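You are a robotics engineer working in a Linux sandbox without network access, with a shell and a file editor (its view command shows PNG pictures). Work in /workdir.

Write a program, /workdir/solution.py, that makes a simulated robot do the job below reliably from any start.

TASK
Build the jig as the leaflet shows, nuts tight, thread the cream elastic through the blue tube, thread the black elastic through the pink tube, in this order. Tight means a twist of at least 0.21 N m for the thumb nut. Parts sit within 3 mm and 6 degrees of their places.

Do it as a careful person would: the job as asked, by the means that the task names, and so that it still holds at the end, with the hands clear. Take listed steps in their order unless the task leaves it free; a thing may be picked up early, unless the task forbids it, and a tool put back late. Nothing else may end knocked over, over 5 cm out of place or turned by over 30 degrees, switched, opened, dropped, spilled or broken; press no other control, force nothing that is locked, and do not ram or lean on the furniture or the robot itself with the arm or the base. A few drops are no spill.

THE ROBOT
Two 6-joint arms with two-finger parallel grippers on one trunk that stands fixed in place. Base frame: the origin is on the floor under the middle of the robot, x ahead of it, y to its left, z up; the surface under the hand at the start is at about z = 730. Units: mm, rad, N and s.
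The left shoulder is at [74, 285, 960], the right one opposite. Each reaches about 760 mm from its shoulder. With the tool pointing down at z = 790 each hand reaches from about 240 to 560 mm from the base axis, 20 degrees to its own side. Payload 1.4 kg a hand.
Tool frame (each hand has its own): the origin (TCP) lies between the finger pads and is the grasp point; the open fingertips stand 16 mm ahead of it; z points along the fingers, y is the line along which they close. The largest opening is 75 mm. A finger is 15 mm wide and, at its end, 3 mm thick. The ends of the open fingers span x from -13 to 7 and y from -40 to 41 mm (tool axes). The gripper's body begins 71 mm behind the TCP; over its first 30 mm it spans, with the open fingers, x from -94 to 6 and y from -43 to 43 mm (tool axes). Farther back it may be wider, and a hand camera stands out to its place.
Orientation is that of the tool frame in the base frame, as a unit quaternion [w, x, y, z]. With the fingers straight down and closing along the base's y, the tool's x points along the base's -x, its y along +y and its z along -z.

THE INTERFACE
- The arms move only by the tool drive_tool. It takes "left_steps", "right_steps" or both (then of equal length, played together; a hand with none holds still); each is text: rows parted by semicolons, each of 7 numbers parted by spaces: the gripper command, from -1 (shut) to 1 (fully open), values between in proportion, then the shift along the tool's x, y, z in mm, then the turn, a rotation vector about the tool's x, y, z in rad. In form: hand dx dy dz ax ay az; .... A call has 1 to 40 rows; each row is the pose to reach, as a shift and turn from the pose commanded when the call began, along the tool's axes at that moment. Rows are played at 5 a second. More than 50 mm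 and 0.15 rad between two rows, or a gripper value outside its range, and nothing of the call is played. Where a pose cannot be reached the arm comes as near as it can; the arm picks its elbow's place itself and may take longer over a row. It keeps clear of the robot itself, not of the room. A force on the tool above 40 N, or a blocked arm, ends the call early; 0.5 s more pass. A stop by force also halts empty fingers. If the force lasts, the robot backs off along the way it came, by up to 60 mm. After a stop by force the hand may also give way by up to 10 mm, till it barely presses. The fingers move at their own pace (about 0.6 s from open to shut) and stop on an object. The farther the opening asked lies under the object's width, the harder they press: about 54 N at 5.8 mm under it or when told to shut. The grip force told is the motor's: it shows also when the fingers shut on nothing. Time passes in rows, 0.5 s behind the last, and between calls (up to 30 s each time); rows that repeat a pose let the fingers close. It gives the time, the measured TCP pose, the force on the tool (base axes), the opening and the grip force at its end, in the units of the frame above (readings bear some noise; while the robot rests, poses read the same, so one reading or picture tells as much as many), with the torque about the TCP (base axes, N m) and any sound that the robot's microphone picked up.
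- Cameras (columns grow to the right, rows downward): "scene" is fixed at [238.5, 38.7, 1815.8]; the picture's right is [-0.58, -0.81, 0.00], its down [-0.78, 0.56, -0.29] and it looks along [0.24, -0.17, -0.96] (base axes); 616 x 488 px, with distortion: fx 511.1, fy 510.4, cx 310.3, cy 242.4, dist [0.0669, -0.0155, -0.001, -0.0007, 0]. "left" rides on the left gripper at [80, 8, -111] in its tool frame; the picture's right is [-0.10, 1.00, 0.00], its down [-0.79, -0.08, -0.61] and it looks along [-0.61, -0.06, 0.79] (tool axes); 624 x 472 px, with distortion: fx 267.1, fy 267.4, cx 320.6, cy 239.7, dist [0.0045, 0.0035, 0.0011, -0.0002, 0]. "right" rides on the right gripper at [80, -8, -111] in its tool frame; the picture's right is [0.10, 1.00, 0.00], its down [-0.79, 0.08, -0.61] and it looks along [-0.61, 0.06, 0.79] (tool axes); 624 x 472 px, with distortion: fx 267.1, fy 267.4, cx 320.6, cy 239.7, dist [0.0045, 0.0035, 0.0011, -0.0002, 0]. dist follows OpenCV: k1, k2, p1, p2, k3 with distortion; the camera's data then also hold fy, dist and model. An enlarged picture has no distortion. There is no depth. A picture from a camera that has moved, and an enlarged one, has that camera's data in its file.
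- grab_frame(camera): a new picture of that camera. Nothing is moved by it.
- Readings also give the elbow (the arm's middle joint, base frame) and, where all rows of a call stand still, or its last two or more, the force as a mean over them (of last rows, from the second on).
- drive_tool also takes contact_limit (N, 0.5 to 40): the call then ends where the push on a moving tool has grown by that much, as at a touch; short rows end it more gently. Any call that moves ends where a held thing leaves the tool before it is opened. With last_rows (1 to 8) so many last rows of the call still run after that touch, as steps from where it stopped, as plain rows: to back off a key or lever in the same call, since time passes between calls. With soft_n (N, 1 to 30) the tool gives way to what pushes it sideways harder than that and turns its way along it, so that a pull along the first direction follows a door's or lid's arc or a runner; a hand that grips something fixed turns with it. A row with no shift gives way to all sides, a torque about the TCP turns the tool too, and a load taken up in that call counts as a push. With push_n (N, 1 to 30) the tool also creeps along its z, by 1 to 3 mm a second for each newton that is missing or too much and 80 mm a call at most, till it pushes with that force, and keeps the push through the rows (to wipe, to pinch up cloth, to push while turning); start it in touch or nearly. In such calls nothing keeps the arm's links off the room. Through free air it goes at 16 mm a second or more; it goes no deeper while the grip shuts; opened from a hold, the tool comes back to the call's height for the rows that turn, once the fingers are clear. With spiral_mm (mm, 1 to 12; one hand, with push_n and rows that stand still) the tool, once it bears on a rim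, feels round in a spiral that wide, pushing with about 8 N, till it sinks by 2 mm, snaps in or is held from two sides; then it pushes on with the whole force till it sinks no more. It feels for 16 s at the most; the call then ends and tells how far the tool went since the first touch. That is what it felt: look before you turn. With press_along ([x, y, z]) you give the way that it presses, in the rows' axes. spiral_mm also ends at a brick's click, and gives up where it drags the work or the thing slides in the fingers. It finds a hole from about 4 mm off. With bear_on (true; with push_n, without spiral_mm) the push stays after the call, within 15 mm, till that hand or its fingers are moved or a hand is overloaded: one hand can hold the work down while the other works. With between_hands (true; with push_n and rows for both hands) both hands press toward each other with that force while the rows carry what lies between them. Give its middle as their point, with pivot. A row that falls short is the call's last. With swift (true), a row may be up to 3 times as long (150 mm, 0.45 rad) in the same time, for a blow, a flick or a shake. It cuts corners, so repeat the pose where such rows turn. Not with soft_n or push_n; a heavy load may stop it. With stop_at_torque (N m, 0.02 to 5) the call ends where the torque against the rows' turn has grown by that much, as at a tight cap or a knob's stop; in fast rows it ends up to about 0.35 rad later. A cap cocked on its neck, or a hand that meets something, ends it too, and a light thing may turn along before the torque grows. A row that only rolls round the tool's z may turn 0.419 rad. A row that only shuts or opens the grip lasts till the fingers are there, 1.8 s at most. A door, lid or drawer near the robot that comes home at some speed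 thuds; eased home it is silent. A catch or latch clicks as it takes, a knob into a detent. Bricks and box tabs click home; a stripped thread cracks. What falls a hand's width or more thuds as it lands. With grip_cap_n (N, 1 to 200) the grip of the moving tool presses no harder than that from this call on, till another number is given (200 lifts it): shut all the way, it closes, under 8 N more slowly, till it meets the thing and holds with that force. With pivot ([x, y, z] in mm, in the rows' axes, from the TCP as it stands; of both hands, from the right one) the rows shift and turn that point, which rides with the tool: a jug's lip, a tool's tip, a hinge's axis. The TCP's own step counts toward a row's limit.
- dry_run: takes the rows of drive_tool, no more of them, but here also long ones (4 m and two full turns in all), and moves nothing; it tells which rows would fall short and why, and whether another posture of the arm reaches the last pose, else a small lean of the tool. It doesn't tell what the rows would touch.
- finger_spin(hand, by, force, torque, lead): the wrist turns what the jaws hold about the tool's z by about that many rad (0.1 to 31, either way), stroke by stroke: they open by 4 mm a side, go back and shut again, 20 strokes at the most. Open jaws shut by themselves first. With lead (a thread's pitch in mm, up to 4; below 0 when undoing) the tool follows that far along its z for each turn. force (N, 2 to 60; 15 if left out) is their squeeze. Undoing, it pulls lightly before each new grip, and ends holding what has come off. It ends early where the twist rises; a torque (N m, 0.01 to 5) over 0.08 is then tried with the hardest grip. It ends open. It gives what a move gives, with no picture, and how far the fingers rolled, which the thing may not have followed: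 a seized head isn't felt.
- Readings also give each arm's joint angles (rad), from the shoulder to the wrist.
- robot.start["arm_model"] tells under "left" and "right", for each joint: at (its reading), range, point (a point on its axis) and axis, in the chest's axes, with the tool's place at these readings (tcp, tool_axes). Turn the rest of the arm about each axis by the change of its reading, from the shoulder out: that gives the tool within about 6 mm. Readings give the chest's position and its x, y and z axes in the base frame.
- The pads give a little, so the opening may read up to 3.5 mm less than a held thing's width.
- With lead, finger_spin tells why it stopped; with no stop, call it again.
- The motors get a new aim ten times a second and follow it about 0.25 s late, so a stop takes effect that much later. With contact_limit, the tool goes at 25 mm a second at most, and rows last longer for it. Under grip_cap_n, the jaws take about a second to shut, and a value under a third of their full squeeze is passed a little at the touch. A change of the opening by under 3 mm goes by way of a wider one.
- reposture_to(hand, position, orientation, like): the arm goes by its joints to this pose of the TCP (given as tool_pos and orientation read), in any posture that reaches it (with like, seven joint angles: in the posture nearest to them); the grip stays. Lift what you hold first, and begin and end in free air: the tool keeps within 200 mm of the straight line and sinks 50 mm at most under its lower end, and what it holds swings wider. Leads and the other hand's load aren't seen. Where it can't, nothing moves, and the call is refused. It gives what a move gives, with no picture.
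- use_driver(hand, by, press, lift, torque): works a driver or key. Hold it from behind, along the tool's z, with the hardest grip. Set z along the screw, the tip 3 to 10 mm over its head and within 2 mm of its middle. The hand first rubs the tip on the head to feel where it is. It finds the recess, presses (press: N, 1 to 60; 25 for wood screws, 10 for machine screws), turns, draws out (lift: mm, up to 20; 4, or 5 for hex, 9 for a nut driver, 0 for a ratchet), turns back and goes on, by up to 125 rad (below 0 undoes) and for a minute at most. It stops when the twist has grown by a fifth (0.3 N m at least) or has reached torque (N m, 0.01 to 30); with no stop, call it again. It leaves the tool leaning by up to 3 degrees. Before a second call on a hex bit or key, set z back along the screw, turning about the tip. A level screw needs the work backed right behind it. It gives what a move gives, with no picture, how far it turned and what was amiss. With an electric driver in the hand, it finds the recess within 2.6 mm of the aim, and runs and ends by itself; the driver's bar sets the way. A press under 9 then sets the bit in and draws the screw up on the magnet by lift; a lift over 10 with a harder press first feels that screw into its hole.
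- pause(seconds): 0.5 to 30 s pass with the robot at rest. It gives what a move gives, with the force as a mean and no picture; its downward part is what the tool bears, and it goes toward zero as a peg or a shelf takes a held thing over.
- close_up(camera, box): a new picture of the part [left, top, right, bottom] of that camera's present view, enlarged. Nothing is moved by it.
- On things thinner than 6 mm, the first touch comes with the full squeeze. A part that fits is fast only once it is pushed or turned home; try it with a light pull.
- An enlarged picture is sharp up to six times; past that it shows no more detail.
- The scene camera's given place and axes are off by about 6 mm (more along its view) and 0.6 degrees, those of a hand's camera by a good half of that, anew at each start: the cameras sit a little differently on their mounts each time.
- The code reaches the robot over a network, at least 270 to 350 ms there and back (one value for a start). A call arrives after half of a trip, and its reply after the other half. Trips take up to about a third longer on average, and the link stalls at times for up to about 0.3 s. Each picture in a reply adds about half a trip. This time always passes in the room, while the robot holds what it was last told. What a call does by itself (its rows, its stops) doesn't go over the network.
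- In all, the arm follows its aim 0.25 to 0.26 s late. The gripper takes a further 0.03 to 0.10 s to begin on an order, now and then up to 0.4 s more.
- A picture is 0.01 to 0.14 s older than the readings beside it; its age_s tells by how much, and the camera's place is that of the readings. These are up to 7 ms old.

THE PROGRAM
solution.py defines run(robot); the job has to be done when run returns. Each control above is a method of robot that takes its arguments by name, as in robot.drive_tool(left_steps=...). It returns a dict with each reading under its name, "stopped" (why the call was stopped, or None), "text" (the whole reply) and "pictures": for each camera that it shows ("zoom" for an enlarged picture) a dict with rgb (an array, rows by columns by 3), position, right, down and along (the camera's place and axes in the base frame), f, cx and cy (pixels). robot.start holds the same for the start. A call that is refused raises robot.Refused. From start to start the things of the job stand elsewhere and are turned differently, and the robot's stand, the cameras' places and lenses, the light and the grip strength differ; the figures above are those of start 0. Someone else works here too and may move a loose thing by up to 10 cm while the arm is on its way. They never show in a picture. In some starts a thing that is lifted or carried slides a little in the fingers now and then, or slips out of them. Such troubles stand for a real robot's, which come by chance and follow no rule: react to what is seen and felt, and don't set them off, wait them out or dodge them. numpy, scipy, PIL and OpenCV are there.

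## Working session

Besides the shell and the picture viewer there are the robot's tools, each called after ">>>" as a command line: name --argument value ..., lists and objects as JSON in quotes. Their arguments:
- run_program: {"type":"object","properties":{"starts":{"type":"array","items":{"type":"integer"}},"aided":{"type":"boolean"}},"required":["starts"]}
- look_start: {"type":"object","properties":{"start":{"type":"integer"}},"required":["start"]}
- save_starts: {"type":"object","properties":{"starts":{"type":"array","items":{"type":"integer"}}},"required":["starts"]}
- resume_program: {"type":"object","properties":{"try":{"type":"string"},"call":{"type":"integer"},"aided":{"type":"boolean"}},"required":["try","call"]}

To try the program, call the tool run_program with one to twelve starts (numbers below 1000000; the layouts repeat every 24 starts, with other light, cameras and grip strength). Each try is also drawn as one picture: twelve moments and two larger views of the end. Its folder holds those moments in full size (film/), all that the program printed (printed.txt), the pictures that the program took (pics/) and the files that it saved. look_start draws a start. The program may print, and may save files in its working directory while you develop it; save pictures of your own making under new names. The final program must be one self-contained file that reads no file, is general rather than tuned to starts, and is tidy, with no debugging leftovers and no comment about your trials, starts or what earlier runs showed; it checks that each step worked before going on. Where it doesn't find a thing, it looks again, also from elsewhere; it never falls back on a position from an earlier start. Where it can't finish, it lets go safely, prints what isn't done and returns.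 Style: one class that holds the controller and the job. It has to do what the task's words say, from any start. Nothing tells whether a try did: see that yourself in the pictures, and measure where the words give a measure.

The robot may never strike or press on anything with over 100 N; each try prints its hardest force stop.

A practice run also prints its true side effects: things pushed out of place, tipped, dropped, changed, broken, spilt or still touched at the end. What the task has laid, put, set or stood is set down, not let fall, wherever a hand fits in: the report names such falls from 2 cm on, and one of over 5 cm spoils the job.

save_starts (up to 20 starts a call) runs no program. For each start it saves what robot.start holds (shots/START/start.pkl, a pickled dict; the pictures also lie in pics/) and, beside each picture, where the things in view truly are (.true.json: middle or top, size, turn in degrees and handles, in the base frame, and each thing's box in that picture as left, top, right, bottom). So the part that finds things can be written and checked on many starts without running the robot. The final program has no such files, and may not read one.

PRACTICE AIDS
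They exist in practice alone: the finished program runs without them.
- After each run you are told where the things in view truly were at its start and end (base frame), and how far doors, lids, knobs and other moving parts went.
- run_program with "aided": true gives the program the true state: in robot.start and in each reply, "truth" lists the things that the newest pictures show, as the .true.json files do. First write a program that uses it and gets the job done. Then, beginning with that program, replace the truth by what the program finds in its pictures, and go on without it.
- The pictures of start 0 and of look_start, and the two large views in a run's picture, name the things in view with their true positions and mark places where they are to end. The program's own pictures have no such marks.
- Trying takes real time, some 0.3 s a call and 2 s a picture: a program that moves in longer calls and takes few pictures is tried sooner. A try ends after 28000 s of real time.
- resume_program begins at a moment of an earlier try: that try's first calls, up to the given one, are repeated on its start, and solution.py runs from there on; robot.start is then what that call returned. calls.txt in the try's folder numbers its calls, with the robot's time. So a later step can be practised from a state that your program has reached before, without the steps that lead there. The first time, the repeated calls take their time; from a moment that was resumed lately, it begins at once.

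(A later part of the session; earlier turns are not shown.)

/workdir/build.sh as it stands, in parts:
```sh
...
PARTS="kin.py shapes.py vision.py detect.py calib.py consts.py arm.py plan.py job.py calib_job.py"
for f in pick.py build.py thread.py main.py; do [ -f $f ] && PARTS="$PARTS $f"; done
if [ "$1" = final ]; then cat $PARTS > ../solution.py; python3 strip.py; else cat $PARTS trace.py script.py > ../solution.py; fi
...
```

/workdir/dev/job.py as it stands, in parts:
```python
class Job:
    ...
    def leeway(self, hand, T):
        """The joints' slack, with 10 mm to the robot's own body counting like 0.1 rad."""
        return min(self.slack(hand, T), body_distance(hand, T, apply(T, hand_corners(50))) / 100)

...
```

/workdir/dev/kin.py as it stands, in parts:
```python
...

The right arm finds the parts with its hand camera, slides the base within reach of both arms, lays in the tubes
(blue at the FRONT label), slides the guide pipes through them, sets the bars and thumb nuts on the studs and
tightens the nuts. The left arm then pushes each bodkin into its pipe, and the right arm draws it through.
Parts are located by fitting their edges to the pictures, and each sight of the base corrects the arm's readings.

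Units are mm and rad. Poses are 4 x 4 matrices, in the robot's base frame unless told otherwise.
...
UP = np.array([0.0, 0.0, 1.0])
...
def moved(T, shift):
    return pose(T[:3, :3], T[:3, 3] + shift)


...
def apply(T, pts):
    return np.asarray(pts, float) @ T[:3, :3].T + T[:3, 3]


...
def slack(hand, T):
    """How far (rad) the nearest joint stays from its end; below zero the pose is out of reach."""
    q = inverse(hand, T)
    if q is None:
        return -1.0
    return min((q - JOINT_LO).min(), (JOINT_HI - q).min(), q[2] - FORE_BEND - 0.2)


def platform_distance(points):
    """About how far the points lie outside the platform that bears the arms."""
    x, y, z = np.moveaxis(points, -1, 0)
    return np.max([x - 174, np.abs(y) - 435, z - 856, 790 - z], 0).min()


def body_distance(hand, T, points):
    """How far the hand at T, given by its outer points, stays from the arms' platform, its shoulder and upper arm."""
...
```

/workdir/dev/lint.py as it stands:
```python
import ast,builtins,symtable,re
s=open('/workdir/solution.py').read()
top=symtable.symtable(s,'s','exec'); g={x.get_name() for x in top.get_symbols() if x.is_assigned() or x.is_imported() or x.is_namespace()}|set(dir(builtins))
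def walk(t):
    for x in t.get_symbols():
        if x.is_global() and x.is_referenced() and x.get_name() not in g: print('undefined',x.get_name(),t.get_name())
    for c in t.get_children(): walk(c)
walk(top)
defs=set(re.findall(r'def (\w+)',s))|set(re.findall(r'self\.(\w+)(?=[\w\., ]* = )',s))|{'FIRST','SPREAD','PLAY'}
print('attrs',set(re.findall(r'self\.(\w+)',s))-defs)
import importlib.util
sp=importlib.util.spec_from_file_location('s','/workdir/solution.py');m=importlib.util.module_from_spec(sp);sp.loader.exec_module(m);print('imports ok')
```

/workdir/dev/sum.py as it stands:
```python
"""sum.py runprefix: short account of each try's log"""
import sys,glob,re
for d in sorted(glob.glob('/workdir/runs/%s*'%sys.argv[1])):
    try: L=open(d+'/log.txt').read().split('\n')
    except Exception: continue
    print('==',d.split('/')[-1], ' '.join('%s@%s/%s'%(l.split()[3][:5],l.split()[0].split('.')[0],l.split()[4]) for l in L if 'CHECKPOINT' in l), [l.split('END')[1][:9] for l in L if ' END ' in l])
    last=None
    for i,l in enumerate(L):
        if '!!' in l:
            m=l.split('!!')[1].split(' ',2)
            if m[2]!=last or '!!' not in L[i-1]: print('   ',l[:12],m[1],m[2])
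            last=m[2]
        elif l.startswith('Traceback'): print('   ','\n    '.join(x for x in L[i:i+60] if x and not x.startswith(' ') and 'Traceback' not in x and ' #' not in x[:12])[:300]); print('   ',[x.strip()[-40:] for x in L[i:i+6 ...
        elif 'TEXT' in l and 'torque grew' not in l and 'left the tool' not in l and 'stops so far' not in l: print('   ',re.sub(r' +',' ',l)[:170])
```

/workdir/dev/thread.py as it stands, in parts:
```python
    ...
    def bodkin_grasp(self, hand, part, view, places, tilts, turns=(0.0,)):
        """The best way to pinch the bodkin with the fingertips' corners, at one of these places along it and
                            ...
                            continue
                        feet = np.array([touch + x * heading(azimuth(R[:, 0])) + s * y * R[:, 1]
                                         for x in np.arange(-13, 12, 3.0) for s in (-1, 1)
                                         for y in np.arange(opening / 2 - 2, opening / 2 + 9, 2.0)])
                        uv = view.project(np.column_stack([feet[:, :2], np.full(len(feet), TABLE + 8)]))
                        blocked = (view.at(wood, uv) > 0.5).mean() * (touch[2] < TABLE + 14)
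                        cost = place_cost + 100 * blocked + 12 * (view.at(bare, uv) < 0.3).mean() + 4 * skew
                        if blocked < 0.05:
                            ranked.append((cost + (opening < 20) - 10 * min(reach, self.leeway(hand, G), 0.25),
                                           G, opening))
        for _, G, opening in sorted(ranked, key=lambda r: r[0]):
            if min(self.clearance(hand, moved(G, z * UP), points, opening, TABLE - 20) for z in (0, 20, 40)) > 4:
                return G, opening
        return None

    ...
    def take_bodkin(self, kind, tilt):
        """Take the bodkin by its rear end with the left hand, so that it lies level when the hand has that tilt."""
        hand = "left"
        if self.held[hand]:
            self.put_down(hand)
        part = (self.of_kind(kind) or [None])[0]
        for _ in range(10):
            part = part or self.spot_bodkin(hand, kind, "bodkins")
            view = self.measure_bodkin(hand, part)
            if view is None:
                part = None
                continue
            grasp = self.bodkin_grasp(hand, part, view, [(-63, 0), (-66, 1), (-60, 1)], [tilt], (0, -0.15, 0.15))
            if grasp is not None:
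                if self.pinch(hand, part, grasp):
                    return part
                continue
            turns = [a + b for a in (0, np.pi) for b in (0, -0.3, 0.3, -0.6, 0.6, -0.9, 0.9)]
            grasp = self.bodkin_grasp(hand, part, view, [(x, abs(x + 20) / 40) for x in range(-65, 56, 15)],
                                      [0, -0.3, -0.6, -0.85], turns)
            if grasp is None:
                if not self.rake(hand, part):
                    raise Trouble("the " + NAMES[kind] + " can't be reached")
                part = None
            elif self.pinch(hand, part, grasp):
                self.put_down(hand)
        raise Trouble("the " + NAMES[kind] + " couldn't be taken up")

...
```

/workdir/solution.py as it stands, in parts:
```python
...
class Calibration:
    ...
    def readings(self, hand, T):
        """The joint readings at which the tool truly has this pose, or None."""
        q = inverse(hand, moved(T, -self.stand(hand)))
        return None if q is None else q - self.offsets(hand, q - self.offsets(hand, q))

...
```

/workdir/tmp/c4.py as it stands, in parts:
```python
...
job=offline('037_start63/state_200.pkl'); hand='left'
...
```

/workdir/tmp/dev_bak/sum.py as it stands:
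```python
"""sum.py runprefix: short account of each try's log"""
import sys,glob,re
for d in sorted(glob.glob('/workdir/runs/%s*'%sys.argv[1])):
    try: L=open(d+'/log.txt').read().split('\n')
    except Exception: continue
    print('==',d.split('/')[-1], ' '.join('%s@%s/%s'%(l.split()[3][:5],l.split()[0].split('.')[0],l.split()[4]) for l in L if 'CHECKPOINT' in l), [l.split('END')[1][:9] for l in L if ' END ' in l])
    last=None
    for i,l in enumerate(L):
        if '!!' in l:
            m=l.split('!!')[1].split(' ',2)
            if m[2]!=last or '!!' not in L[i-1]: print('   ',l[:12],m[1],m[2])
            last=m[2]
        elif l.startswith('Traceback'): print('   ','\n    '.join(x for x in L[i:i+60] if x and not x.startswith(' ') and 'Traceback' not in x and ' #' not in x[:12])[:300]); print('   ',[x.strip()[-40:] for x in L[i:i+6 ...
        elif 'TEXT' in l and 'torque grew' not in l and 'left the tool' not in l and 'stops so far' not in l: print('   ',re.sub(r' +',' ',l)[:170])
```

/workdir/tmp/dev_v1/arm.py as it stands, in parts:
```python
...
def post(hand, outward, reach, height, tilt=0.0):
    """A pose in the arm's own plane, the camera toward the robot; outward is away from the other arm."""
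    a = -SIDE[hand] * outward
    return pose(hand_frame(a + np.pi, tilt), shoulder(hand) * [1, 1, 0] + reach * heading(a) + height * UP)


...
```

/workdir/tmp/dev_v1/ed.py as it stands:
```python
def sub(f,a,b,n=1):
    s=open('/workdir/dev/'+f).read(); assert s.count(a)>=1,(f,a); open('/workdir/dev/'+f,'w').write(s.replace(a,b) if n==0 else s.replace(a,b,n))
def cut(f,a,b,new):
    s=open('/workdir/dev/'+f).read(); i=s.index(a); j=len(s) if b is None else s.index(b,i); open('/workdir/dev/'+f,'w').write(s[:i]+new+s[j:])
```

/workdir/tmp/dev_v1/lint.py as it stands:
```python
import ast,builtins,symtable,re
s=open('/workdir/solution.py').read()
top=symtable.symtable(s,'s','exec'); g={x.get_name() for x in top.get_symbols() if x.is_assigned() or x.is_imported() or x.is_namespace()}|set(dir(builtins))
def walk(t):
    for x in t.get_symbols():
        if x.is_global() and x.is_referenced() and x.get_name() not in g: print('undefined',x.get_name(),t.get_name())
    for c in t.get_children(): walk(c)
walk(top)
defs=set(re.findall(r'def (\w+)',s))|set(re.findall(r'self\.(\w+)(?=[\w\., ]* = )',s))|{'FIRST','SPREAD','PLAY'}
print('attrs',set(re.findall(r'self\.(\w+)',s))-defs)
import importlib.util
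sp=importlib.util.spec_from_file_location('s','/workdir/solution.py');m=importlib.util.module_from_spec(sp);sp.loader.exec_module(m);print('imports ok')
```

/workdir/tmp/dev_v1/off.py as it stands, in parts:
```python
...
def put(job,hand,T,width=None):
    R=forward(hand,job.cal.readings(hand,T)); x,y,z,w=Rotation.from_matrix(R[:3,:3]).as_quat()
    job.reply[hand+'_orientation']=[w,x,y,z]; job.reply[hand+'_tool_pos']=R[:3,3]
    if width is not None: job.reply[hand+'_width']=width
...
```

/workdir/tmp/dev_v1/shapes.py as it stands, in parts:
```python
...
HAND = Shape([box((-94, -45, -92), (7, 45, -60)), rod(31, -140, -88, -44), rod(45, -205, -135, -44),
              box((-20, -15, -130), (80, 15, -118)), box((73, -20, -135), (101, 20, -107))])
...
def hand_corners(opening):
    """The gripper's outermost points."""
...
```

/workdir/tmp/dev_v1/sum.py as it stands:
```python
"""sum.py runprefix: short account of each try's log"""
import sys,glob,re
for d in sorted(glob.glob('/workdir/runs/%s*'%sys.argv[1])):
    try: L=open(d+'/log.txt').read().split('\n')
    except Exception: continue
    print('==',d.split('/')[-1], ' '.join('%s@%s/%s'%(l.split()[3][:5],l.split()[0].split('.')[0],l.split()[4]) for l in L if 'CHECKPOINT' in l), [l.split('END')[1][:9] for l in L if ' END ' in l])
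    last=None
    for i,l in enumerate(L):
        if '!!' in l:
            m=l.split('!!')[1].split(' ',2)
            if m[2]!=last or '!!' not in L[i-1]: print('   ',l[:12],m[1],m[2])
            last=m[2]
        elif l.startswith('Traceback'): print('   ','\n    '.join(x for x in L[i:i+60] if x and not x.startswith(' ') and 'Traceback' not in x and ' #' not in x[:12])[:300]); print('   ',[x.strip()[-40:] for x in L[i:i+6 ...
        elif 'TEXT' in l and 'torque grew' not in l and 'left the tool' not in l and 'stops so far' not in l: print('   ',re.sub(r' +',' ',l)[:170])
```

```bash
cd /workdir; cat >> tmp/c4.py <<'E'
job.held[hand]=None; put(job,hand,post('left',0.5,300,950),0)
for x in range(-65,56,15):
    for turn in turns:
        for tilt in (0,-0.3,-0.6,-0.85):
            g=job.bodkin_grasp(hand, part, view, [(x,0)],[tilt],[turn])
            if g: print(x,round(turn,2),tilt,'open',g[1].round(),'slack %.2f'%job.slack(hand,g[0]),'body',[round(body_distance(hand,moved(g[0],z*UP),apply(moved(g[0],z*UP),hand_corners(g[1]))),0) for z in (0,20,42)],
               'cloud',round(platform_distance(apply(g[0],HAND.cloud))))
E
python3 tmp/c4.py | tail -n +18 | head -70
```

```text
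[425.73 277.51 730.  ] -64.55985790528797 [(array([385., 258., 788.]), np.float64(-65.0)), (array([466., 297., 788.]), np.float64(-65.0))]
-65 3.14 0 open 26.0 slack 0.49 body [np.float64(5.0), np.float64(5.0), np.float64(5.0)] cloud 4
-65 2.84 0 open 33.0 slack 0.56 body [np.float64(5.0), np.float64(15.0), np.float64(15.0)] cloud 4
-50 2.84 0 open 33.0 slack 0.53 body [np.float64(5.0), np.float64(5.0), np.float64(5.0)] cloud 4
-35 2.54 0 open 41.0 slack 0.54 body [np.float64(5.0), np.float64(5.0), np.float64(5.0)] cloud 4
55 0 0 open 26.0 slack 0.37 body [np.float64(6.0), np.float64(9.0), np.float64(9.0)] cloud 2
55 -0.6 0 open 32.0 slack 0.31 body [np.float64(4.0), np.float64(5.0), np.float64(5.0)] cloud 4
55 2.54 0 open 41.0 slack 0.48 body [np.float64(6.0), np.float64(6.0), np.float64(6.0)] cloud -4
55 2.24 0 open 40.0 slack 0.53 body [np.float64(6.0), np.float64(6.0), np.float64(6.0)] cloud 8
55 2.24 -0.3 open 40.0 slack 0.35 body [np.float64(5.0), np.float64(5.0), np.float64(5.0)] cloud 6
```

```bash
cd /workdir; sed -i 's/for tilt in (0,-0.3,-0.6,-0.85):/for tilt in (0.3,0.15):/' tmp/c4.py; python3 tmp/c4.py | tail -n +19 | sed 's/np.float64//g' | head -70
```

```text
-65 3.14 0.3 open 26.0 slack 0.59 body [(13.0), (13.0), (13.0)] cloud 12
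-65 3.14 0.15 open 26.0 slack 0.59 body [(13.0), (13.0), (13.0)] cloud 11
-65 2.84 0.3 open 33.0 slack 0.69 body [(14.0), (23.0), (20.0)] cloud 12
-65 2.84 0.15 open 33.0 slack 0.68 body [(13.0), (22.0), (20.0)] cloud 11
-65 2.54 0.3 open 41.0 slack 0.77 body [(14.0), (28.0), (24.0)] cloud 12
-65 2.54 0.15 open 41.0 slack 0.74 body [(13.0), (27.0), (24.0)] cloud 10
-65 2.24 0.3 open 48.0 slack 0.82 body [(14.0), (32.0), (28.0)] cloud 12
-65 2.24 0.15 open 48.0 slack 0.76 body [(11.0), (31.0), (28.0)] cloud 9
-50 2.84 0.3 open 33.0 slack 0.66 body [(13.0), (13.0), (12.0)] cloud 12
-50 2.84 0.15 open 33.0 slack 0.64 body [(13.0), (13.0), (12.0)] cloud 11
-50 2.54 0.3 open 41.0 slack 0.74 body [(14.0), (22.0), (17.0)] cloud 12
-50 2.54 0.15 open 41.0 slack 0.71 body [(13.0), (21.0), (17.0)] cloud 10
-50 2.24 0.3 open 48.0 slack 0.79 body [(14.0), (24.0), (18.0)] cloud 12
-50 2.24 0.15 open 48.0 slack 0.73 body [(11.0), (24.0), (18.0)] cloud 9
-35 2.84 0.3 open 24.0 slack 0.62 body [(7.0), (6.0), (4.0)] cloud 7
-35 2.84 0.15 open 24.0 slack 0.61 body [(6.0), (5.0), (4.0)] cloud 6
-35 2.54 0.3 open 41.0 slack 0.71 body [(14.0), (12.0), (8.0)] cloud 13
-35 2.54 0.15 open 41.0 slack 0.68 body [(13.0), (11.0), (7.0)] cloud 11
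-35 2.24 0.3 open 48.0 slack 0.77 body [(15.0), (19.0), (13.0)] cloud 13
-35 2.24 0.15 open 48.0 slack 0.71 body [(12.0), (17.0), (12.0)] cloud 10
-20 2.24 0.3 open 48.0 slack 0.75 body [(16.0), (12.0), (6.0)] cloud 14
-20 2.24 0.15 open 48.0 slack 0.69 body [(13.0), (10.0), (5.0)] cloud 12
10 0.6 0.3 open 41.0 slack 0.59 body [(15.0), (15.0), (11.0)] cloud 14
10 0.6 0.15 open 41.0 slack 0.47 body [(5.0), (8.0), (8.0)] cloud 5
10 0.9 0.3 open 48.0 slack 0.67 body [(17.0), (17.0), (11.0)] cloud 16
10 0.9 0.15 open 48.0 slack 0.53 body [(7.0), (11.0), (9.0)] cloud 7
25 0.9 0.3 open 48.0 slack 0.69 body [(19.0), (22.0), (19.0)] cloud 18
25 0.9 0.15 open 48.0 slack 0.55 body [(9.0), (19.0), (19.0)] cloud 9
40 0 0.3 open 26.0 slack 0.48 body [(15.0), (15.0), (15.0)] cloud 15
40 0 0.15 open 26.0 slack 0.41 body [(7.0), (7.0), (7.0)] cloud 7
40 -0.3 0.3 open 34.0 slack 0.40 body [(6.0), (6.0), (6.0)] cloud 6
55 0 0.3 open 26.0 slack 0.52 body [(20.0), (26.0), (26.0)] cloud 19
55 0 0.15 open 26.0 slack 0.44 body [(9.0), (18.0), (18.0)] cloud 10
55 -0.3 0.3 open 34.0 slack 0.44 body [(17.0), (17.0), (17.0)] cloud 17
55 -0.3 0.15 open 34.0 slack 0.39 body [(11.0), (11.0), (11.0)] cloud 10
55 0.3 0.3 open 34.0 slack 0.60 body [(21.0), (37.0), (37.0)] cloud 20
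55 0.3 0.15 open 34.0 slack 0.49 body [(10.0), (28.0), (28.0)] cloud 10
55 -0.6 0.3 open 41.0 slack 0.34 body [(7.0), (7.0), (7.0)] cloud 10
55 -0.6 0.15 open 41.0 slack 0.33 body [(5.0), (5.0), (5.0)] cloud 8
55 0.6 0.3 open 41.0 slack 0.68 body [(22.0), (42.0), (43.0)] cloud 20
55 0.6 0.15 open 41.0 slack 0.54 body [(11.0), (31.0), (41.0)] cloud 12
55 0.9 0.3 open 40.0 slack 0.75 body [(23.0), (42.0), (42.0)] cloud 22
55 0.9 0.15 open 40.0 slack 0.60 body [(13.0), (33.0), (41.0)] cloud 14
55 2.24 0.3 open 40.0 slack 0.69 body [(7.0), (7.0), (7.0)] cloud 9
55 2.24 0.15 open 40.0 slack 0.64 body [(6.0), (6.0), (6.0)] cloud 8
```

```bash
cd /workdir/dev; python3 - <<'E'
from ed import *
sub('thread.py','''                            ranked.append((cost + (opening < 20) - 10 * min(reach, self.leeway(hand, G), 0.25),
                                           G, opening))''',
'''                            cost += (opening < 20) - 20 * min(reach, self.leeway(hand, G), 0.25)
                            ranked.append((cost, G, opening))''')
sub('thread.py','[0, -0.3, -0.6, -0.85], turns)','[0, -0.3, -0.6, -0.85, 0.3], turns)')
E
cd /workdir; sed -i 's/\[0, -0.3, -0.6, -0.85\], turns/[0, -0.3, -0.6, -0.85, 0.3], turns/' tmp/c4.py; python3 tmp/c4.py | head -18; ./build.sh; python3 dev/lint.py
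```

```text
travel [239. 393. 844.] eye [297. 272. 871.] az -54 el 34 11 0.2
travel [229. 420. 854.] eye [159. 427. 971.] az -178 el 83 19 0.65
-0.68 None
-0.62 None
-0.74 None
-0.8 None
[[ -0.73   0.67  -0.12 228.37]
 [  0.66   0.74   0.11 389.85]
 [  0.16   0.    -0.99 757.97]
 [  0.     0.     0.     1.  ]] 26.0 0.5242492781728587 0.2012007874621628
[[-0.96  0.   -0.3  58.54]
 [ 0.    1.    0.    0.  ]
 [ 0.3  -0.   -0.96  6.87]
 [ 0.    0.    0.    1.  ]]
travel [228. 390. 800.] eye [183. 431. 922.] az 138 el 89 6 0.57
spot (array([374., 505., 738.]), np.float64(-40.0))
travel [419. 467. 775.] eye [385. 495. 905.] az 19 el 38 7 0.48
[425.73 277.51 730.  ] -64.55985790528797 [(array([385., 258., 788.]), np.float64(-65.0)), (array([466., 297., 788.]), np.float64(-65.0))]
attrs set()
imports ok
```

>>> resume_program --try "037_start63" --call 200 --aided true

```text
start 63: the program ran to its end; ended at 743 s after 155 calls; force stops 0; side effects: none; picture: runs/039_start63/film.png
truly, at the start (base frame, mm): jig base middle [493.0, 392.0, 782.0], turned -24.0 degrees; bunched blue tube middle [521.0, 223.0, 754.0], turned -97.0 degrees; guide pipe middle [679.0, 132.0, 774.0], turned -159.0 degrees; clamp bar middle [771.0, 339.0, 736.0], turned -151.0 degrees; bunched pink tube middle [435.0, 153.0, 754.0], turned -162.0 degrees; guide pipe middle [513.0, -20.0, 774.0], turned 16.0 degrees; clamp bar middle [590.0, 137.0, 736.0], turned -52.0 degrees; thumb nut middle [352.0, 325.0, 738.0], turned -25.0 degrees; thumb nut middle [658.0, -15.0, 738.0], turned -92.0 degrees; cream elastic middle [100.0, 535.0, 732.0]; blue tube top [521.0, 223.0, 754.0], turned -97.0 degrees; black elastic middle [176.0, 556.0, 732.0]; pink tube top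 [435.0, 153.0, 754.0], turned -162.0 degrees; kettle switch middle [308.0, -503.0, 898.0], turned to 0.0 degrees (shut 0.0, open 14.0); kettle middle [394.0, -554.0, 974.0], turned -135.0 degrees; kettle base middle [416.0, -532.0, 871.0], turned -135.0 degrees
truly, at the end (base frame, mm): jig base middle [419.0, 277.0, 782.0], turned -65.0 degrees; bunched blue tube middle [379.0, 257.0, 788.0], turned 25.0 degrees; guide pipe middle [460.0, 295.0, 788.0], turned -155.0 degrees; clamp bar middle [771.0, 339.0, 736.0], turned -151.0 degrees; bunched pink tube middle [460.0, 296.0, 788.0], turned 25.0 degrees; guide pipe middle [379.0, 257.0, 788.0], turned -155.0 degrees; clamp bar middle [433.0, 247.0, 806.0], turned -65.0 degrees; thumb nut middle [333.0, 167.0, 738.0], turned -94.0 degrees; thumb nut middle [658.0, -15.0, 738.0], turned -92.0 degrees; cream elastic middle [379.0, 256.0, 763.0]; blue tube top [379.0, 257.0, 788.0], turned 25.0 degrees; black elastic middle [455.0, 295.0, 763.0]; pink tube top [460.0, 296.0, 788.0], turned 25.0 degrees; bodkin middle [532.0, 145.0, 732.0], turned -65.0 degrees; bodkin middle [454.0, 101.0, 732.0], turned -65.0 degrees; kettle middle [394.0, -554.0, 974.0], turned -135.0 degrees
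truly, parts that move: kettle switch turns from 0 (shut) to 14 (open) degrees: 0 at the start, 0 to 0 on the way, 0 at the end
```

```bash
cd /workdir; python3 dev/sum.py 039 | cut -c1-200 | head -60; grep -v "travel\|look \|viewpoint\|line " runs/039_start63/log.txt | cut -c1-200 | sed -n 20,200p
```

```text
== 039_start63 threa@605/286 threa@742/355 [' cpu 20 b']
 478.0 #24     measure_bodkin left red@194,422
 [250.1 372.5 735. ]] 230 -2.29 0.70
 483.6 #26      bodkin [184.3 434.4 734.2|z -0.07 0.05 1.00] [-38.    5.1] misfit 0.03 slimmer 2.30
 [243.2 388.4 740.9]] 230 -2.23 1.35
 489.0 #28      bodkin [190.6 425.3 744.4|z -0.11 0.09 0.99] [-40.4   7.9] misfit 0.92 slimmer 10.26
 489.0 #28     measure_bodkin -> v12
 489.0 #28     bodkin_grasp left red@191,425 v12 ((-63,0),(-66,1),(-60,1)) (-0.62) (0,-0.15,0.15)
 489.0 #28     bodkin_grasp left red@191,425 v12 list9 list5 list14
 489.0 #28     bodkin_grasp -> ([233.9 388.5 758.3|z -0.12 0.10 -0.99],26.00)
 489.0 #28     pinch left red@191,425 ([233.9 388.5 758.3|z -0.12 0.10 -0.99],26.00)
 493.8 #30      pinch [ 0.9  1.3  0.  -0.  -0.  -0.6] misfit 0.06
 493.8 #30      close_on left red@192,426 [235.0 388.4 758.3|z -0.12 0.10 -0.99] [ 0.  0. 30.]
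 499.9 #33       fingers left 0 -> 7.00
 501.5 #34      close_on -> True
 501.5 #34     pinch -> True
 501.5 #34     put_down left
 501.5 #34      handy_spot left red@192,426
 501.5 #34      handy_spot -> [373.7 504.7 741.1|z 0.00 0.00 1.00]
 501.5 #34      touch_down left [373.7 504.7 741.1|z 0.00 0.00 1.00]
 506.6 #36      let_go left 25.00 [ 0.  0. 60.]
 508.0 #37       fingers left 25.00 -> 25.00
 509.4 #38     measure_bodkin left red@370,503
 [427.4 454.8 741.1]] 230 -2.27 0.70
 514.2 #40      bodkin [365.7 505.5 735.8|z 0.00 -0.00 1.00] [-40.6  -0. ] misfit 0.05 slimmer 6.00
 [422.7 456.7 735.8]] 230 -2.28 1.35
 517.1 #42      bodkin [366.5 505.6 735.8|z -0.00 0.00 1.00] [-40.8   0.1] misfit 0.17 slimmer 13.50
 517.1 #42     measure_bodkin -> v15
 517.1 #42     bodkin_grasp left red@367,506 v15 ((-63,0),(-66,1),(-60,1)) (-0.62) (0,-0.15,0.15)
 517.1 #42     bodkin_grasp -> ([316.9 549.9 745.6|z 0.44 -0.38 -0.81],26.00)
 517.1 #42     pinch left red@367,506 ([316.9 549.9 745.6|z 0.44 -0.38 -0.81],26.00)
 522.2 #44      pinch [-0.6  0.6  0.2  0.  -0.   0.2] misfit 0.71
 522.2 #44      close_on left red@367,507 [316.6 550.5 745.6|z 0.44 -0.38 -0.81] [ 0.  0. 30.]
 528.3 #47       fingers left 0 -> 6.70
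 529.9 #48      close_on -> True
 529.9 #48     pinch -> True
 529.9 #48    take_bodkin -> red@367,507
 529.9 #48    aim_bodkin red@367,507 -45.00
 532.0 #49     watch_bodkin right red@367,507 -45.00 [-147.8 -3.7 6.7|z -0.00 -0.00 1.00] list5 (1.30,0.55) 1
 532.0 #49      lane_view right -45.00 [[ -62.8   -3.8    7.1]
 [-162.8   -3.7    6.6]] 1.30
 536.5 #51       base_in v17 0.30 -> [ 2.3  1.7 -0.2 -0.  -0.1 -0.1] fit(0.68 n208 c0.51 [429.7 275.3 730.7|z 0.00 0.00 1.00]) cpu 0.3
 536.5 #51      lane_view -> v17
 536.5 #51      lane_view right -45.00 [[ -62.8   -3.8    7.1]
 [-162.8   -3.7    6.6]] 0.55
 538.7 #53       base_in v18 0.30 -> [ 2.6  1.   0.1 -0.  -0.2 -0.3] fit(0.70 n187 c0.46 [429.3 275.2 730.1|z -0.00 0.00 1.00]) cpu 0.2
 538.7 #53      lane_view -> v18
 538.7 #53      watch [-71.4  -3.3   8.2] [0.1 0.3] was [-72.8  -3.8   7. ] misfit 0.26
 538.7 #53     watch_bodkin -> [-146.4 -3.5 7.8|z -0.00 -0.00 1.00]
 544.2 #56     settle left [300.0 435.9 802.3|z 0.24 -0.53 -0.81] off [-1.1 -0.1 -2.6] 0.7deg F [ 0.  -0.4  0.6] w 6.60 -> 1.34
 544.2 #56     watch_bodkin right red@367,507 -45.00 [-130.2 -0.9 -1.7|z -0.01 0.00 1.00] list5 (None) 1
 544.2 #56      lane_view right -45.00 [[ -45.2   -0.6   -0.7]
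 [-145.2   -0.9   -1.9]] None
 544.2 #57       base_in v19 0.30 -> [ 1.7  0.4 -0.3 -0.3 -0.2 -0.1] fit(0.71 n185 c0.46 [428.4 275.7 730.6|z -0.01 0.00 1.00]) cpu 0.7
 544.2 #57      lane_view -> v19
 544.2 #57      watch [-55.2  -0.9  -1.5] [0.1 0.2] was [-55.2  -0.7  -0.8] misfit 0.06
 544.2 #57     watch_bodkin -> [-130.2 -1.0 -1.8|z -0.00 0.00 1.00]
 544.2 #57    park right 0.10 290 960
 548.5 #58    push_bodkin -45.00
 551.6 #59     pushed [-104.8 -0.4 -2.4|z 0.00 0.00 1.00] short 0.72 [ 2.1  1.4 -1.4]
 553.8 #60     pushed [-76.0 0.8 -2.1|z -0.00 -0.00 1.00] short -0.05 [ 1.   1.6 -0.4]
 556.0 #61     pushed [-47.8 0.4 -2.0|z 0.00 -0.00 1.00] short -0.25 [ 1.5  1.4 -0.2]
 558.2 #62     pushed [-20.9 0.1 -1.2|z 0.00 0.00 1.00] short 0.85 [ 0.9  1.2 -0.5]
 560.4 #63     pushed [6.7 -1.7 -1.2|z -0.01 0.01 1.00] short -0.67 [ 1.2  1.2 -1.4]
 560.4 #63    push_bodkin -> True
 562.2 #64    let_go left 22 [-19.6  40.5  45. ]
 563.7 #65     fingers left 22 -> 21.80
 565.1 #66   park right
 566.5 #67   draw red@386,250 -45.00
 566.5 #67    watch_bodkin left red@386,250 -45.00 [7.2 0.0 -7.0|z 0.00 0.00 1.00] list5 (1.20,0.55) 1
 566.5 #67     lane_view left -45.00 [[ 92.2   0.   -7. ]
 [-77.8   0.   -7. ]] 1.20
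 570.3 #69      base_in v20 0.30 -> [ 0.3  0.1  0.  -0.  -0.2  0.2] fit(0.77 n211 c0.51 [427.2 277.4 730.1|z 0.00 0.00 1.00]) cpu 0.2
 570.3 #69     lane_view -> v20
 570.3 #69     lane_view left -45.00 [[ 92.2   0.   -7. ]
 [-77.8   0.   -7. ]] 0.55
 574.6 #71      base_in v21 0.30 -> [ 2.2 -0.4 -0.1  0.3 -0.6 -0. ] fit(0.80 n182 c0.45 [427.6 275.5 729.9|z -0.01 0.01 1.00]) cpu 0.2
 574.6 #71     lane_view -> v21
 574.6 #71     watch [82.2 -1.5 -7.7] [0.1 0. ] was [82.2  0.  -7. ] misfit 0.07
 574.6 #71    watch_bodkin -> [7.2 -1.5 -7.7|z -0.00 -0.00 1.00]
 579.9 #72    lane_view left -45.00 [[92.2 -1.4 -7.7]]
 579.9 #73     base_in v22 0.30 -> [ 0.3 -0.1  0.2  0.2 -0.4  0. ] fit(0.83 n47 c0.13 [427.6 277.1 731.6|z -0.01 0.01 1.00]) cpu 0.2
 579.9 #73    lane_view -> v22
 579.9 #73    close_on left red@388,251 [413.4 198.9 789.4|z 0.04 -0.09 -1.00] [0. 0. 2.]
 586.0 #76     fingers left 0 -> 7.00
 587.4 #77    close_on -> True
 591.9 #78    let_go left 26 [ 0.  0. 60.]
 593.3 #79     fingers left 26 -> 25.90
 594.7 #80    watch_bodkin left red@464,97 -45.00 [178.7 -0.9 -45.3|z -0.01 -0.00 1.00] list5 (1.20,0.55) 2
 594.7 #80     lane_view left -45.00 [[263.7  -1.  -44.8]
 [ 93.7  -0.7 -45.8]] 1.20
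 598.8 #82      base_in v23 0.30 -> [-0.5 -1.2  1.1 -0.4 -0.6  0.3] fit(0.75 n212 c0.44 [425.7 277.7 731.1|z 0.00 0.01 1.00]) cpu 0.2
 598.8 #82     lane_view -> v23
 598.8 #82     lane_view left -45.00 [[263.7  -1.  -44.8]
 [ 93.7  -0.7 -45.8]] 0.55
 602.0 #84      base_in v24 0.30 -> [ 1.4 -1.7 -0.8 -0.5 -0.5  0.2] fit(0.84 n183 c0.40 [426.2 275.7 729.1|z 0.00 0.01 1.00]) cpu 0.2
 602.0 #84     lane_view -> v24
 602.0 #84     watch [249.6   0.7 -54.2] [-0.7  0.4] was [253.7  -1.  -44.8] misfit 0.55
 602.0 #84    watch_bodkin -> [174.6 1.7 -54.7|z -0.01 -0.00 1.00]
 602.0 #84   lane_view left -45.00 ((-130,0,-58),(130,0,-58)) 1.30
 605.8 #86    base_in v25 0.30 -> [ 1.3 -1.2 -0.5 -0.3 -0.3 -0.2] fit(0.73 n153 c0.37 [426.1 275.7 729.3|z 0.01 0.01 1.00]) cpu 0.2
 605.8 #86   lane_view -> v25
 605.8 #86   strands 0.93 0.95
 605.8 #86  CHECKPOINT thread 286 MB 178
 605.8 #86  thread 45.00
 605.8 #86   feed yellow 45.00
 605.8 #86    park right
 607.5 #87    take_bodkin yellow -0.62
 607.5 #87     spot_bodkin left yellow bodkins
 607.5 #87      scan left bodkins 0 0
 617.4 #93      scan -> (v26,v27,v28)
 617.4 #93      map_table (v26,v27,v28) bodkins
 617.4 #93     spot_bodkin -> yellow@256,509
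 617.4 #93     measure_bodkin left yellow@256,509
 [329.  492.9 735. ]] 230 -1.79 0.70
 622.4 #95      bodkin [258.2 508.2 736.5|z -0.00 0.00 1.00] [-11.8   0. ] misfit 0.02 slimmer 5.74
 [331.6 492.8 736.5]] 230 -1.78 1.35
 625.5 #97      bodkin [258.3 509.2 737.0|z -0.01 0.00 1.00] [-12.6   0.7] misfit 0.16 slimmer 12.69
 625.5 #97     measure_bodkin -> v30
 625.5 #97     bodkin_grasp left yellow@259,511 v30 ((-63,0),(-66,1),(-60,1)) (-0.62) (0,-0.15,0.15)
 625.5 #97     bodkin_grasp -> ([193.9 524.8 745.6|z 0.57 -0.12 -0.81],26.00)
 625.5 #97     pinch left yellow@259,511 ([193.9 524.8 745.6|z 0.57 -0.12 -0.81],26.00)
 630.5 #99      pinch [-0.7  1.9  0.2  0.  -0.   0.1] misfit 0.77
 630.5 #99      close_on left yellow@259,513 [193.6 526.7 745.6|z 0.57 -0.12 -0.81] [ 0.  0. 30.]
 636.5 #102       fingers left 0 -> 6.90
 638.1 #103      close_on -> True
 638.1 #103     pinch -> True
 638.1 #103    take_bodkin -> yellow@259,513
 638.1 #103    aim_bodkin yellow@259,513 45.00
 641.0 #104     watch_bodkin right yellow@259,513 45.00 [-148.5 2.5 9.6|z -0.01 -0.01 1.00] list5 (1.30,0.55) 1
 641.0 #104      lane_view right 45.00 [[ -63.5    2.    10.2]
 [-163.5    2.6    9.5]] 1.30
 645.3 #106       base_in v32 0.30 -> [ 1.4  0.3  0.3 -0.3 -0.1 -0.3] fit(0.71 n209 c0.52 [428.9 276.5 731.0|z -0.01 -0.00 1.00]) cpu 0.5
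 645.3 #106      lane_view -> v32
 645.3 #106      lane_view right 45.00 [[ -63.5    2.    10.2]
 [-163.5    2.6    9.5]] 0.55
 647.8 #108       base_in v33 0.30 -> [ 1.7 -0.6  0.6 -0.2 -0.  -0.3] fit(0.79 n196 c0.48 [427.5 276.1 730.7|z 0.00 0.00 1.00]) cpu 0.2
 647.8 #108      lane_view -> v33
 647.8 #108      watch [-71.8   1.6  10. ] [-0.2  0. ] was [-73.5   2.1  10.1] misfit 0.21
 647.8 #108     watch_bodkin -> [-146.8 1.9 10.0|z -0.00 -0.01 1.00]
 654.6 #112     settle left [382.8 476.3 802.3|z 0.24 -0.54 -0.80] off [ 0.1 -2.  -1.6] 0.8deg F [ 1.6  1.2 -0.6] w 6.80 -> 0.79
 654.6 #112     watch_bodkin right yellow@259,513 45.00 [-127.9 -0.7 -0.6|z -0.01 0.00 1.00] list5 (None) 1
 654.6 #112      lane_view right 45.00 [[ -43.    -0.6    0.6]
 [-142.9   -0.7   -0.8]] None
 654.6 #113       base_in v34 0.30 -> [ 1.5 -0.4  0.5 -0.1 -0.  -0.3] fit(0.76 n200 c0.49 [427.6 276.3 730.6|z 0.00 0.00 1.00]) cpu 0.2
 654.6 #113      lane_view -> v34
 654.6 #113      watch [-54.2  -0.9  -0.1] [0.  0.9] was [-53.   -0.6   0.5] misfit 0.08
 654.6 #113     watch_bodkin -> [-129.1 -1.0 -1.2|z -0.02 0.00 1.00]
 654.6 #113    park right 0.10 290 960
 658.7 #114    push_bodkin 45.00
 661.9 #115     pushed [-103.4 -0.1 -4.1|z 0.00 0.01 1.00] short 0.37 [ 1.7  1.7 -0.6]
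 664.3 #116     pushed [-75.6 -0.6 -3.5|z 0.00 0.00 1.00] short 0.62 [ 1.7  1.9 -0.6]
 666.5 #117     pushed [-48.0 -0.7 -2.0|z 0.00 0.00 1.00] short 1.01 [ 1.3  1.3 -0.7]
 668.7 #118     pushed [-20.3 -1.0 -2.3|z 0.00 0.00 1.00] short -0.69 [ 2.2  0.5 -1.4]
 670.9 #119     pushed [5.6 0.4 -0.9|z -0.01 -0.00 1.00] short -0.51 [ 1.5  2.1 -0.5]
 670.9 #119    push_bodkin -> True
 672.7 #120    let_go left 22 [-19.6  40.5  45. ]
 674.1 #121     fingers left 22 -> 21.60
 675.5 #122   park right
 677.0 #123   draw yellow@470,293 45.00
 677.0 #123    watch_bodkin left yellow@470,293 45.00 [5.0 0.0 -7.0|z 0.00 0.00 1.00] list5 (1.20,0.55) 1
 677.0 #123     lane_view left 45.00 [[ 90.   0.  -7.]
 [-80.   0.  -7.]] 1.20
 681.1 #125      base_in v35 0.30 -> [ 0.2  0.6 -0.3  0.1 -0.1  0.2] fit(0.77 n212 c0.51 [428.0 278.1 729.8|z -0.00 -0.00 1.00]) cpu 0.2
 681.1 #125     lane_view -> v35
 681.1 #125     lane_view left 45.00 [[ 90.   0.  -7.]
 [-80.   0.  -7.]] 0.55
 685.3 #127      base_in v36 0.30 -> [ 1.8 -0.4 -0.2  0.2 -0.5  0.1] fit(0.76 n190 c0.47 [427.7 276.1 729.8|z -0.01 0.01 1.00]) cpu 0.2
 685.3 #127     lane_view -> v36
 685.3 #127     watch [80.1  1.  -7.7] [-0.2 -0.4] was [80.  0. -7.] misfit 0.44
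 685.3 #127    watch_bodkin -> [5.1 1.3 -7.2|z 0.01 -0.00 1.00]
 691.0 #128    lane_view left 45.00 [[90.1  1.  -7.7]]
 691.0 #129     base_in v37 0.30 -> [ 0.3 -0.  -0.2 -0.4 -0.6 -0.2] fit(0.79 n98 c0.27 [427.4 277.3 731.2|z 0.00 0.02 1.00]) cpu 0.2
 691.0 #129    lane_view -> v37
 691.0 #129    close_on left yellow@472,294 [496.3 241.5 788.9|z 0.00 0.00 -1.00] [0. 0. 2.]
 697.1 #132     fingers left 0 -> 8.00
 698.5 #133    close_on -> True
 701.1 #134    let_go left 26 [ 0.  0. 60.]
 702.5 #135     fingers left 26 -> 26.10
 703.9 #136    watch_bodkin left yellow@503,222 45.00 [83.6 -1.1 -1.2|z -0.01 -0.01 1.00] list5 (1.20,0.55) 2
 703.9 #136     lane_view left 45.00 [[168.6  -1.9  -0.6]
 [ -1.4  -0.4  -1.9]] 1.20
```

View /workdir/runs/039_start63/film.png

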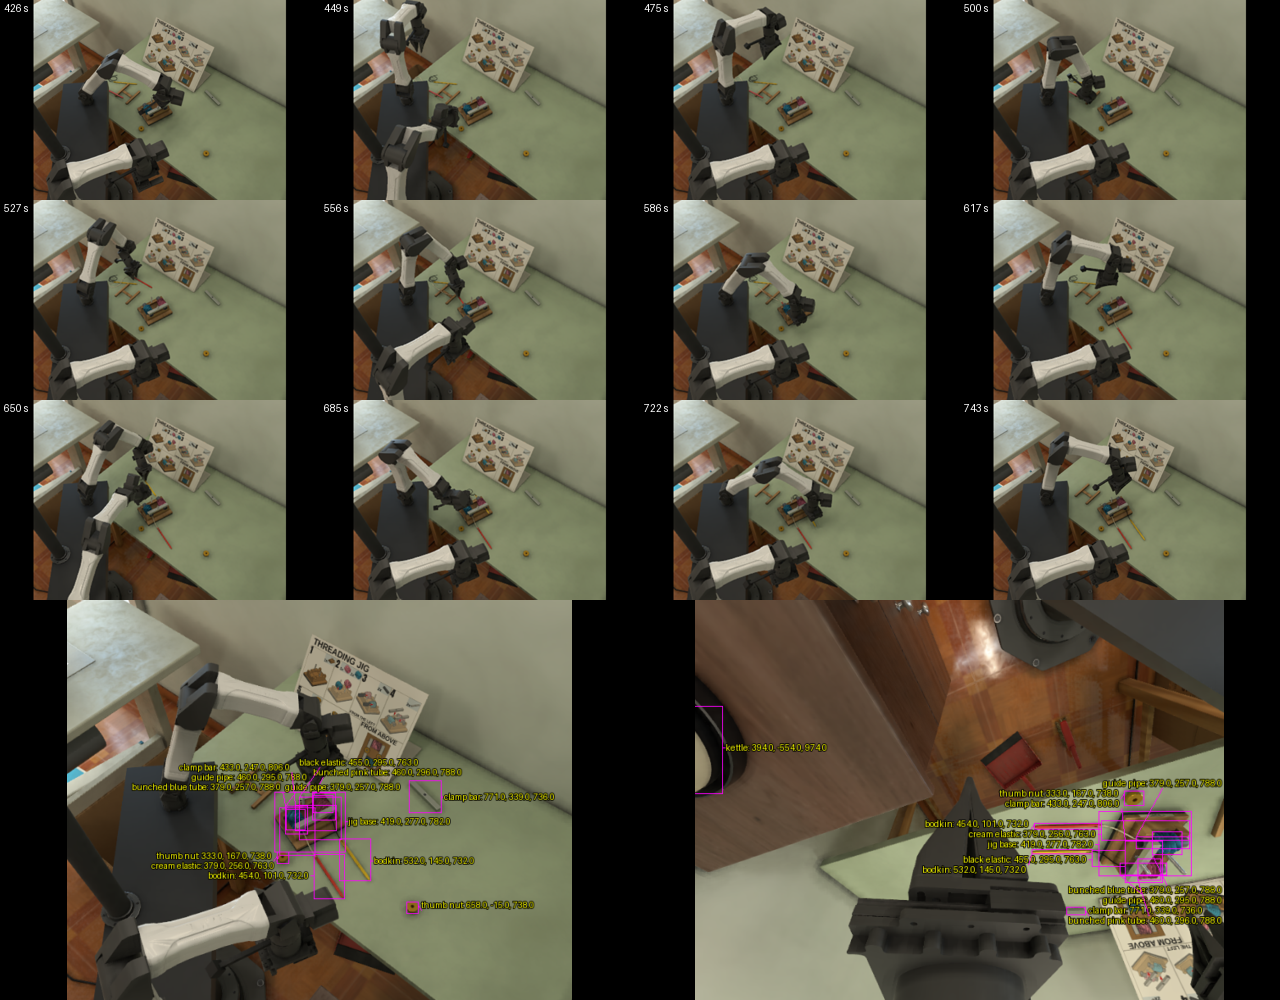

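```bash
cd /workdir/dev; cp script.py script_l15.py; cp script_full.py script.py; python3 - <<'E'
from ed import *
sub('kin.py','''The right arm finds the parts with its hand camera, slides the base within reach of both arms, lays in the tubes
(blue at the FRONT label), slides the guide pipes through them, sets the bars and thumb nuts on the studs and
tightens the nuts. The left arm then pushes each bodkin into its pipe, and the right arm draws it through.
Parts are located by fitting their edges to the pictures, and each sight of the base corrects the arm's readings.
''','''The arm nearer to the kit finds the parts with its hand camera, slides the base within reach, lays in the tubes
(blue at the FRONT label), slides the guide pipes through them, sets the bars and thumb nuts on the studs and
tightens the nuts. The left arm then pushes each bodkin into its pipe, guided by the right arm's camera, and the
arm that built the jig draws it through.
Parts are located by fitting their edges to the pictures, and each sight of the base corrects the arm's readings.
''')
E
cd /workdir; ./build.sh final; python3 dev/lint.py; awk 'length>120' solution.py | wc -l; wc solution.py; cp solution.py tmp/final_v2.py; ./build.sh; cat dev/final.py dev/sum.py
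```

```text
attrs set()
imports ok
0
  2888  19482 150276 solution.py
"""final.py run: true errors of the parts at the end (aided runs), and the last torques felt"""
exec(open('/workdir/dev/load.py').read())
import re
for d in sorted(glob.glob('/workdir/runs/%s_*'%sys.argv[1])):
    ns=sorted(int(f.split('/')[-1][:-4]) for f in glob.glob(d+'/views/*.pkl'))
    for n in ns[::-1]:
        t=pickle.load(open('%s/views/%d.pkl'%(d,n),'rb'))['truth'] or []
        names=[x['name'] for x in t]
        if 'jig base' in names and names.count('guide pipe')==2 and names.count('clamp bar')==2: break
    else: continue
    B=truthT([x for x in t if x['name']=='jig base'][0]); out=[]
    for x in t:
        if 'centre' not in x or 'yaw' not in x: continue
        p=apply(inv(B),np.array(x['centre'],float)); a=wrap(np.radians(x['yaw'])-azimuth(B[:3,0])+np.pi/4,np.pi/2)-np.pi/4
        a=(x['yaw']-np.degrees(azimuth(B[:3,0]))+45)%90-45
        k={'bunched blue tube':(0,-45,58),'bunched pink tube':(0,45,58),'guide pipe':(0,45*np.sign(p[1]),57.5),'clamp bar':(34.5*np.sign(p[0]),0,76),'thumb nut':(34.5*np.sign(p[0]),0,89.5)}.get(x['name'])
        if k: out.append('%s %.1f'%(x['name'].split()[-2 if 'tube' in x['name'] else -1],np.linalg.norm(p-k))+('/%.0f'%a if 'bar' in x['name'] else '(%.1f)'%p[0] if 'nut' not in x['name'] else ''))
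    L=open(d+'/log.txt').read().split('\n'); felt=[]
    for i,l in enumerate(L):
        if 'stroke -> True' in l: felt.append(' '.join(x.split()[-1] for x in L[i-3:i]))
    print(d[-7:],', '.join(out),'|',felt)
"""sum.py runprefix: short account of each try's log"""
import sys,glob,re
for d in sorted(glob.glob('/workdir/runs/%s*'%sys.argv[1])):
    try: L=open(d+'/log.txt').read().split('\n')
    except Exception: continue
    print('==',d.split('/')[-1], ' '.join('%s@%s/%s'%(l.split()[3][:5],l.split()[0].split('.')[0],l.split()[4]) for l in L if 'CHECKPOINT' in l), [l.split('END')[1][:9] for l in L if ' END ' in l])
    last=None
    for i,l in enumerate(L):
        if '!!' in l:
            m=l.split('!!')[1].split(' ',2)
            if m[2]!=last or '!!' not in L[i-1]: print('   ',l[:12],m[1],m[2])
            last=m[2]
        elif l.startswith('Traceback'): print('   ','\n    '.join(x for x in L[i:i+60] if x and not x.startswith(' ') and 'Traceback' not in x and ' #' not in x[:12])[:300]); print('   ',[x.strip()[-40:] for x in L[i:i+60] if x.startswith('  File') and 'inner' not in x][-3:])
        elif 'TEXT' in l and 'torque grew' not in l and 'left the tool' not in l and 'stops so far' not in l: print('   ',re.sub(r' +',' ',l)[:170])
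```

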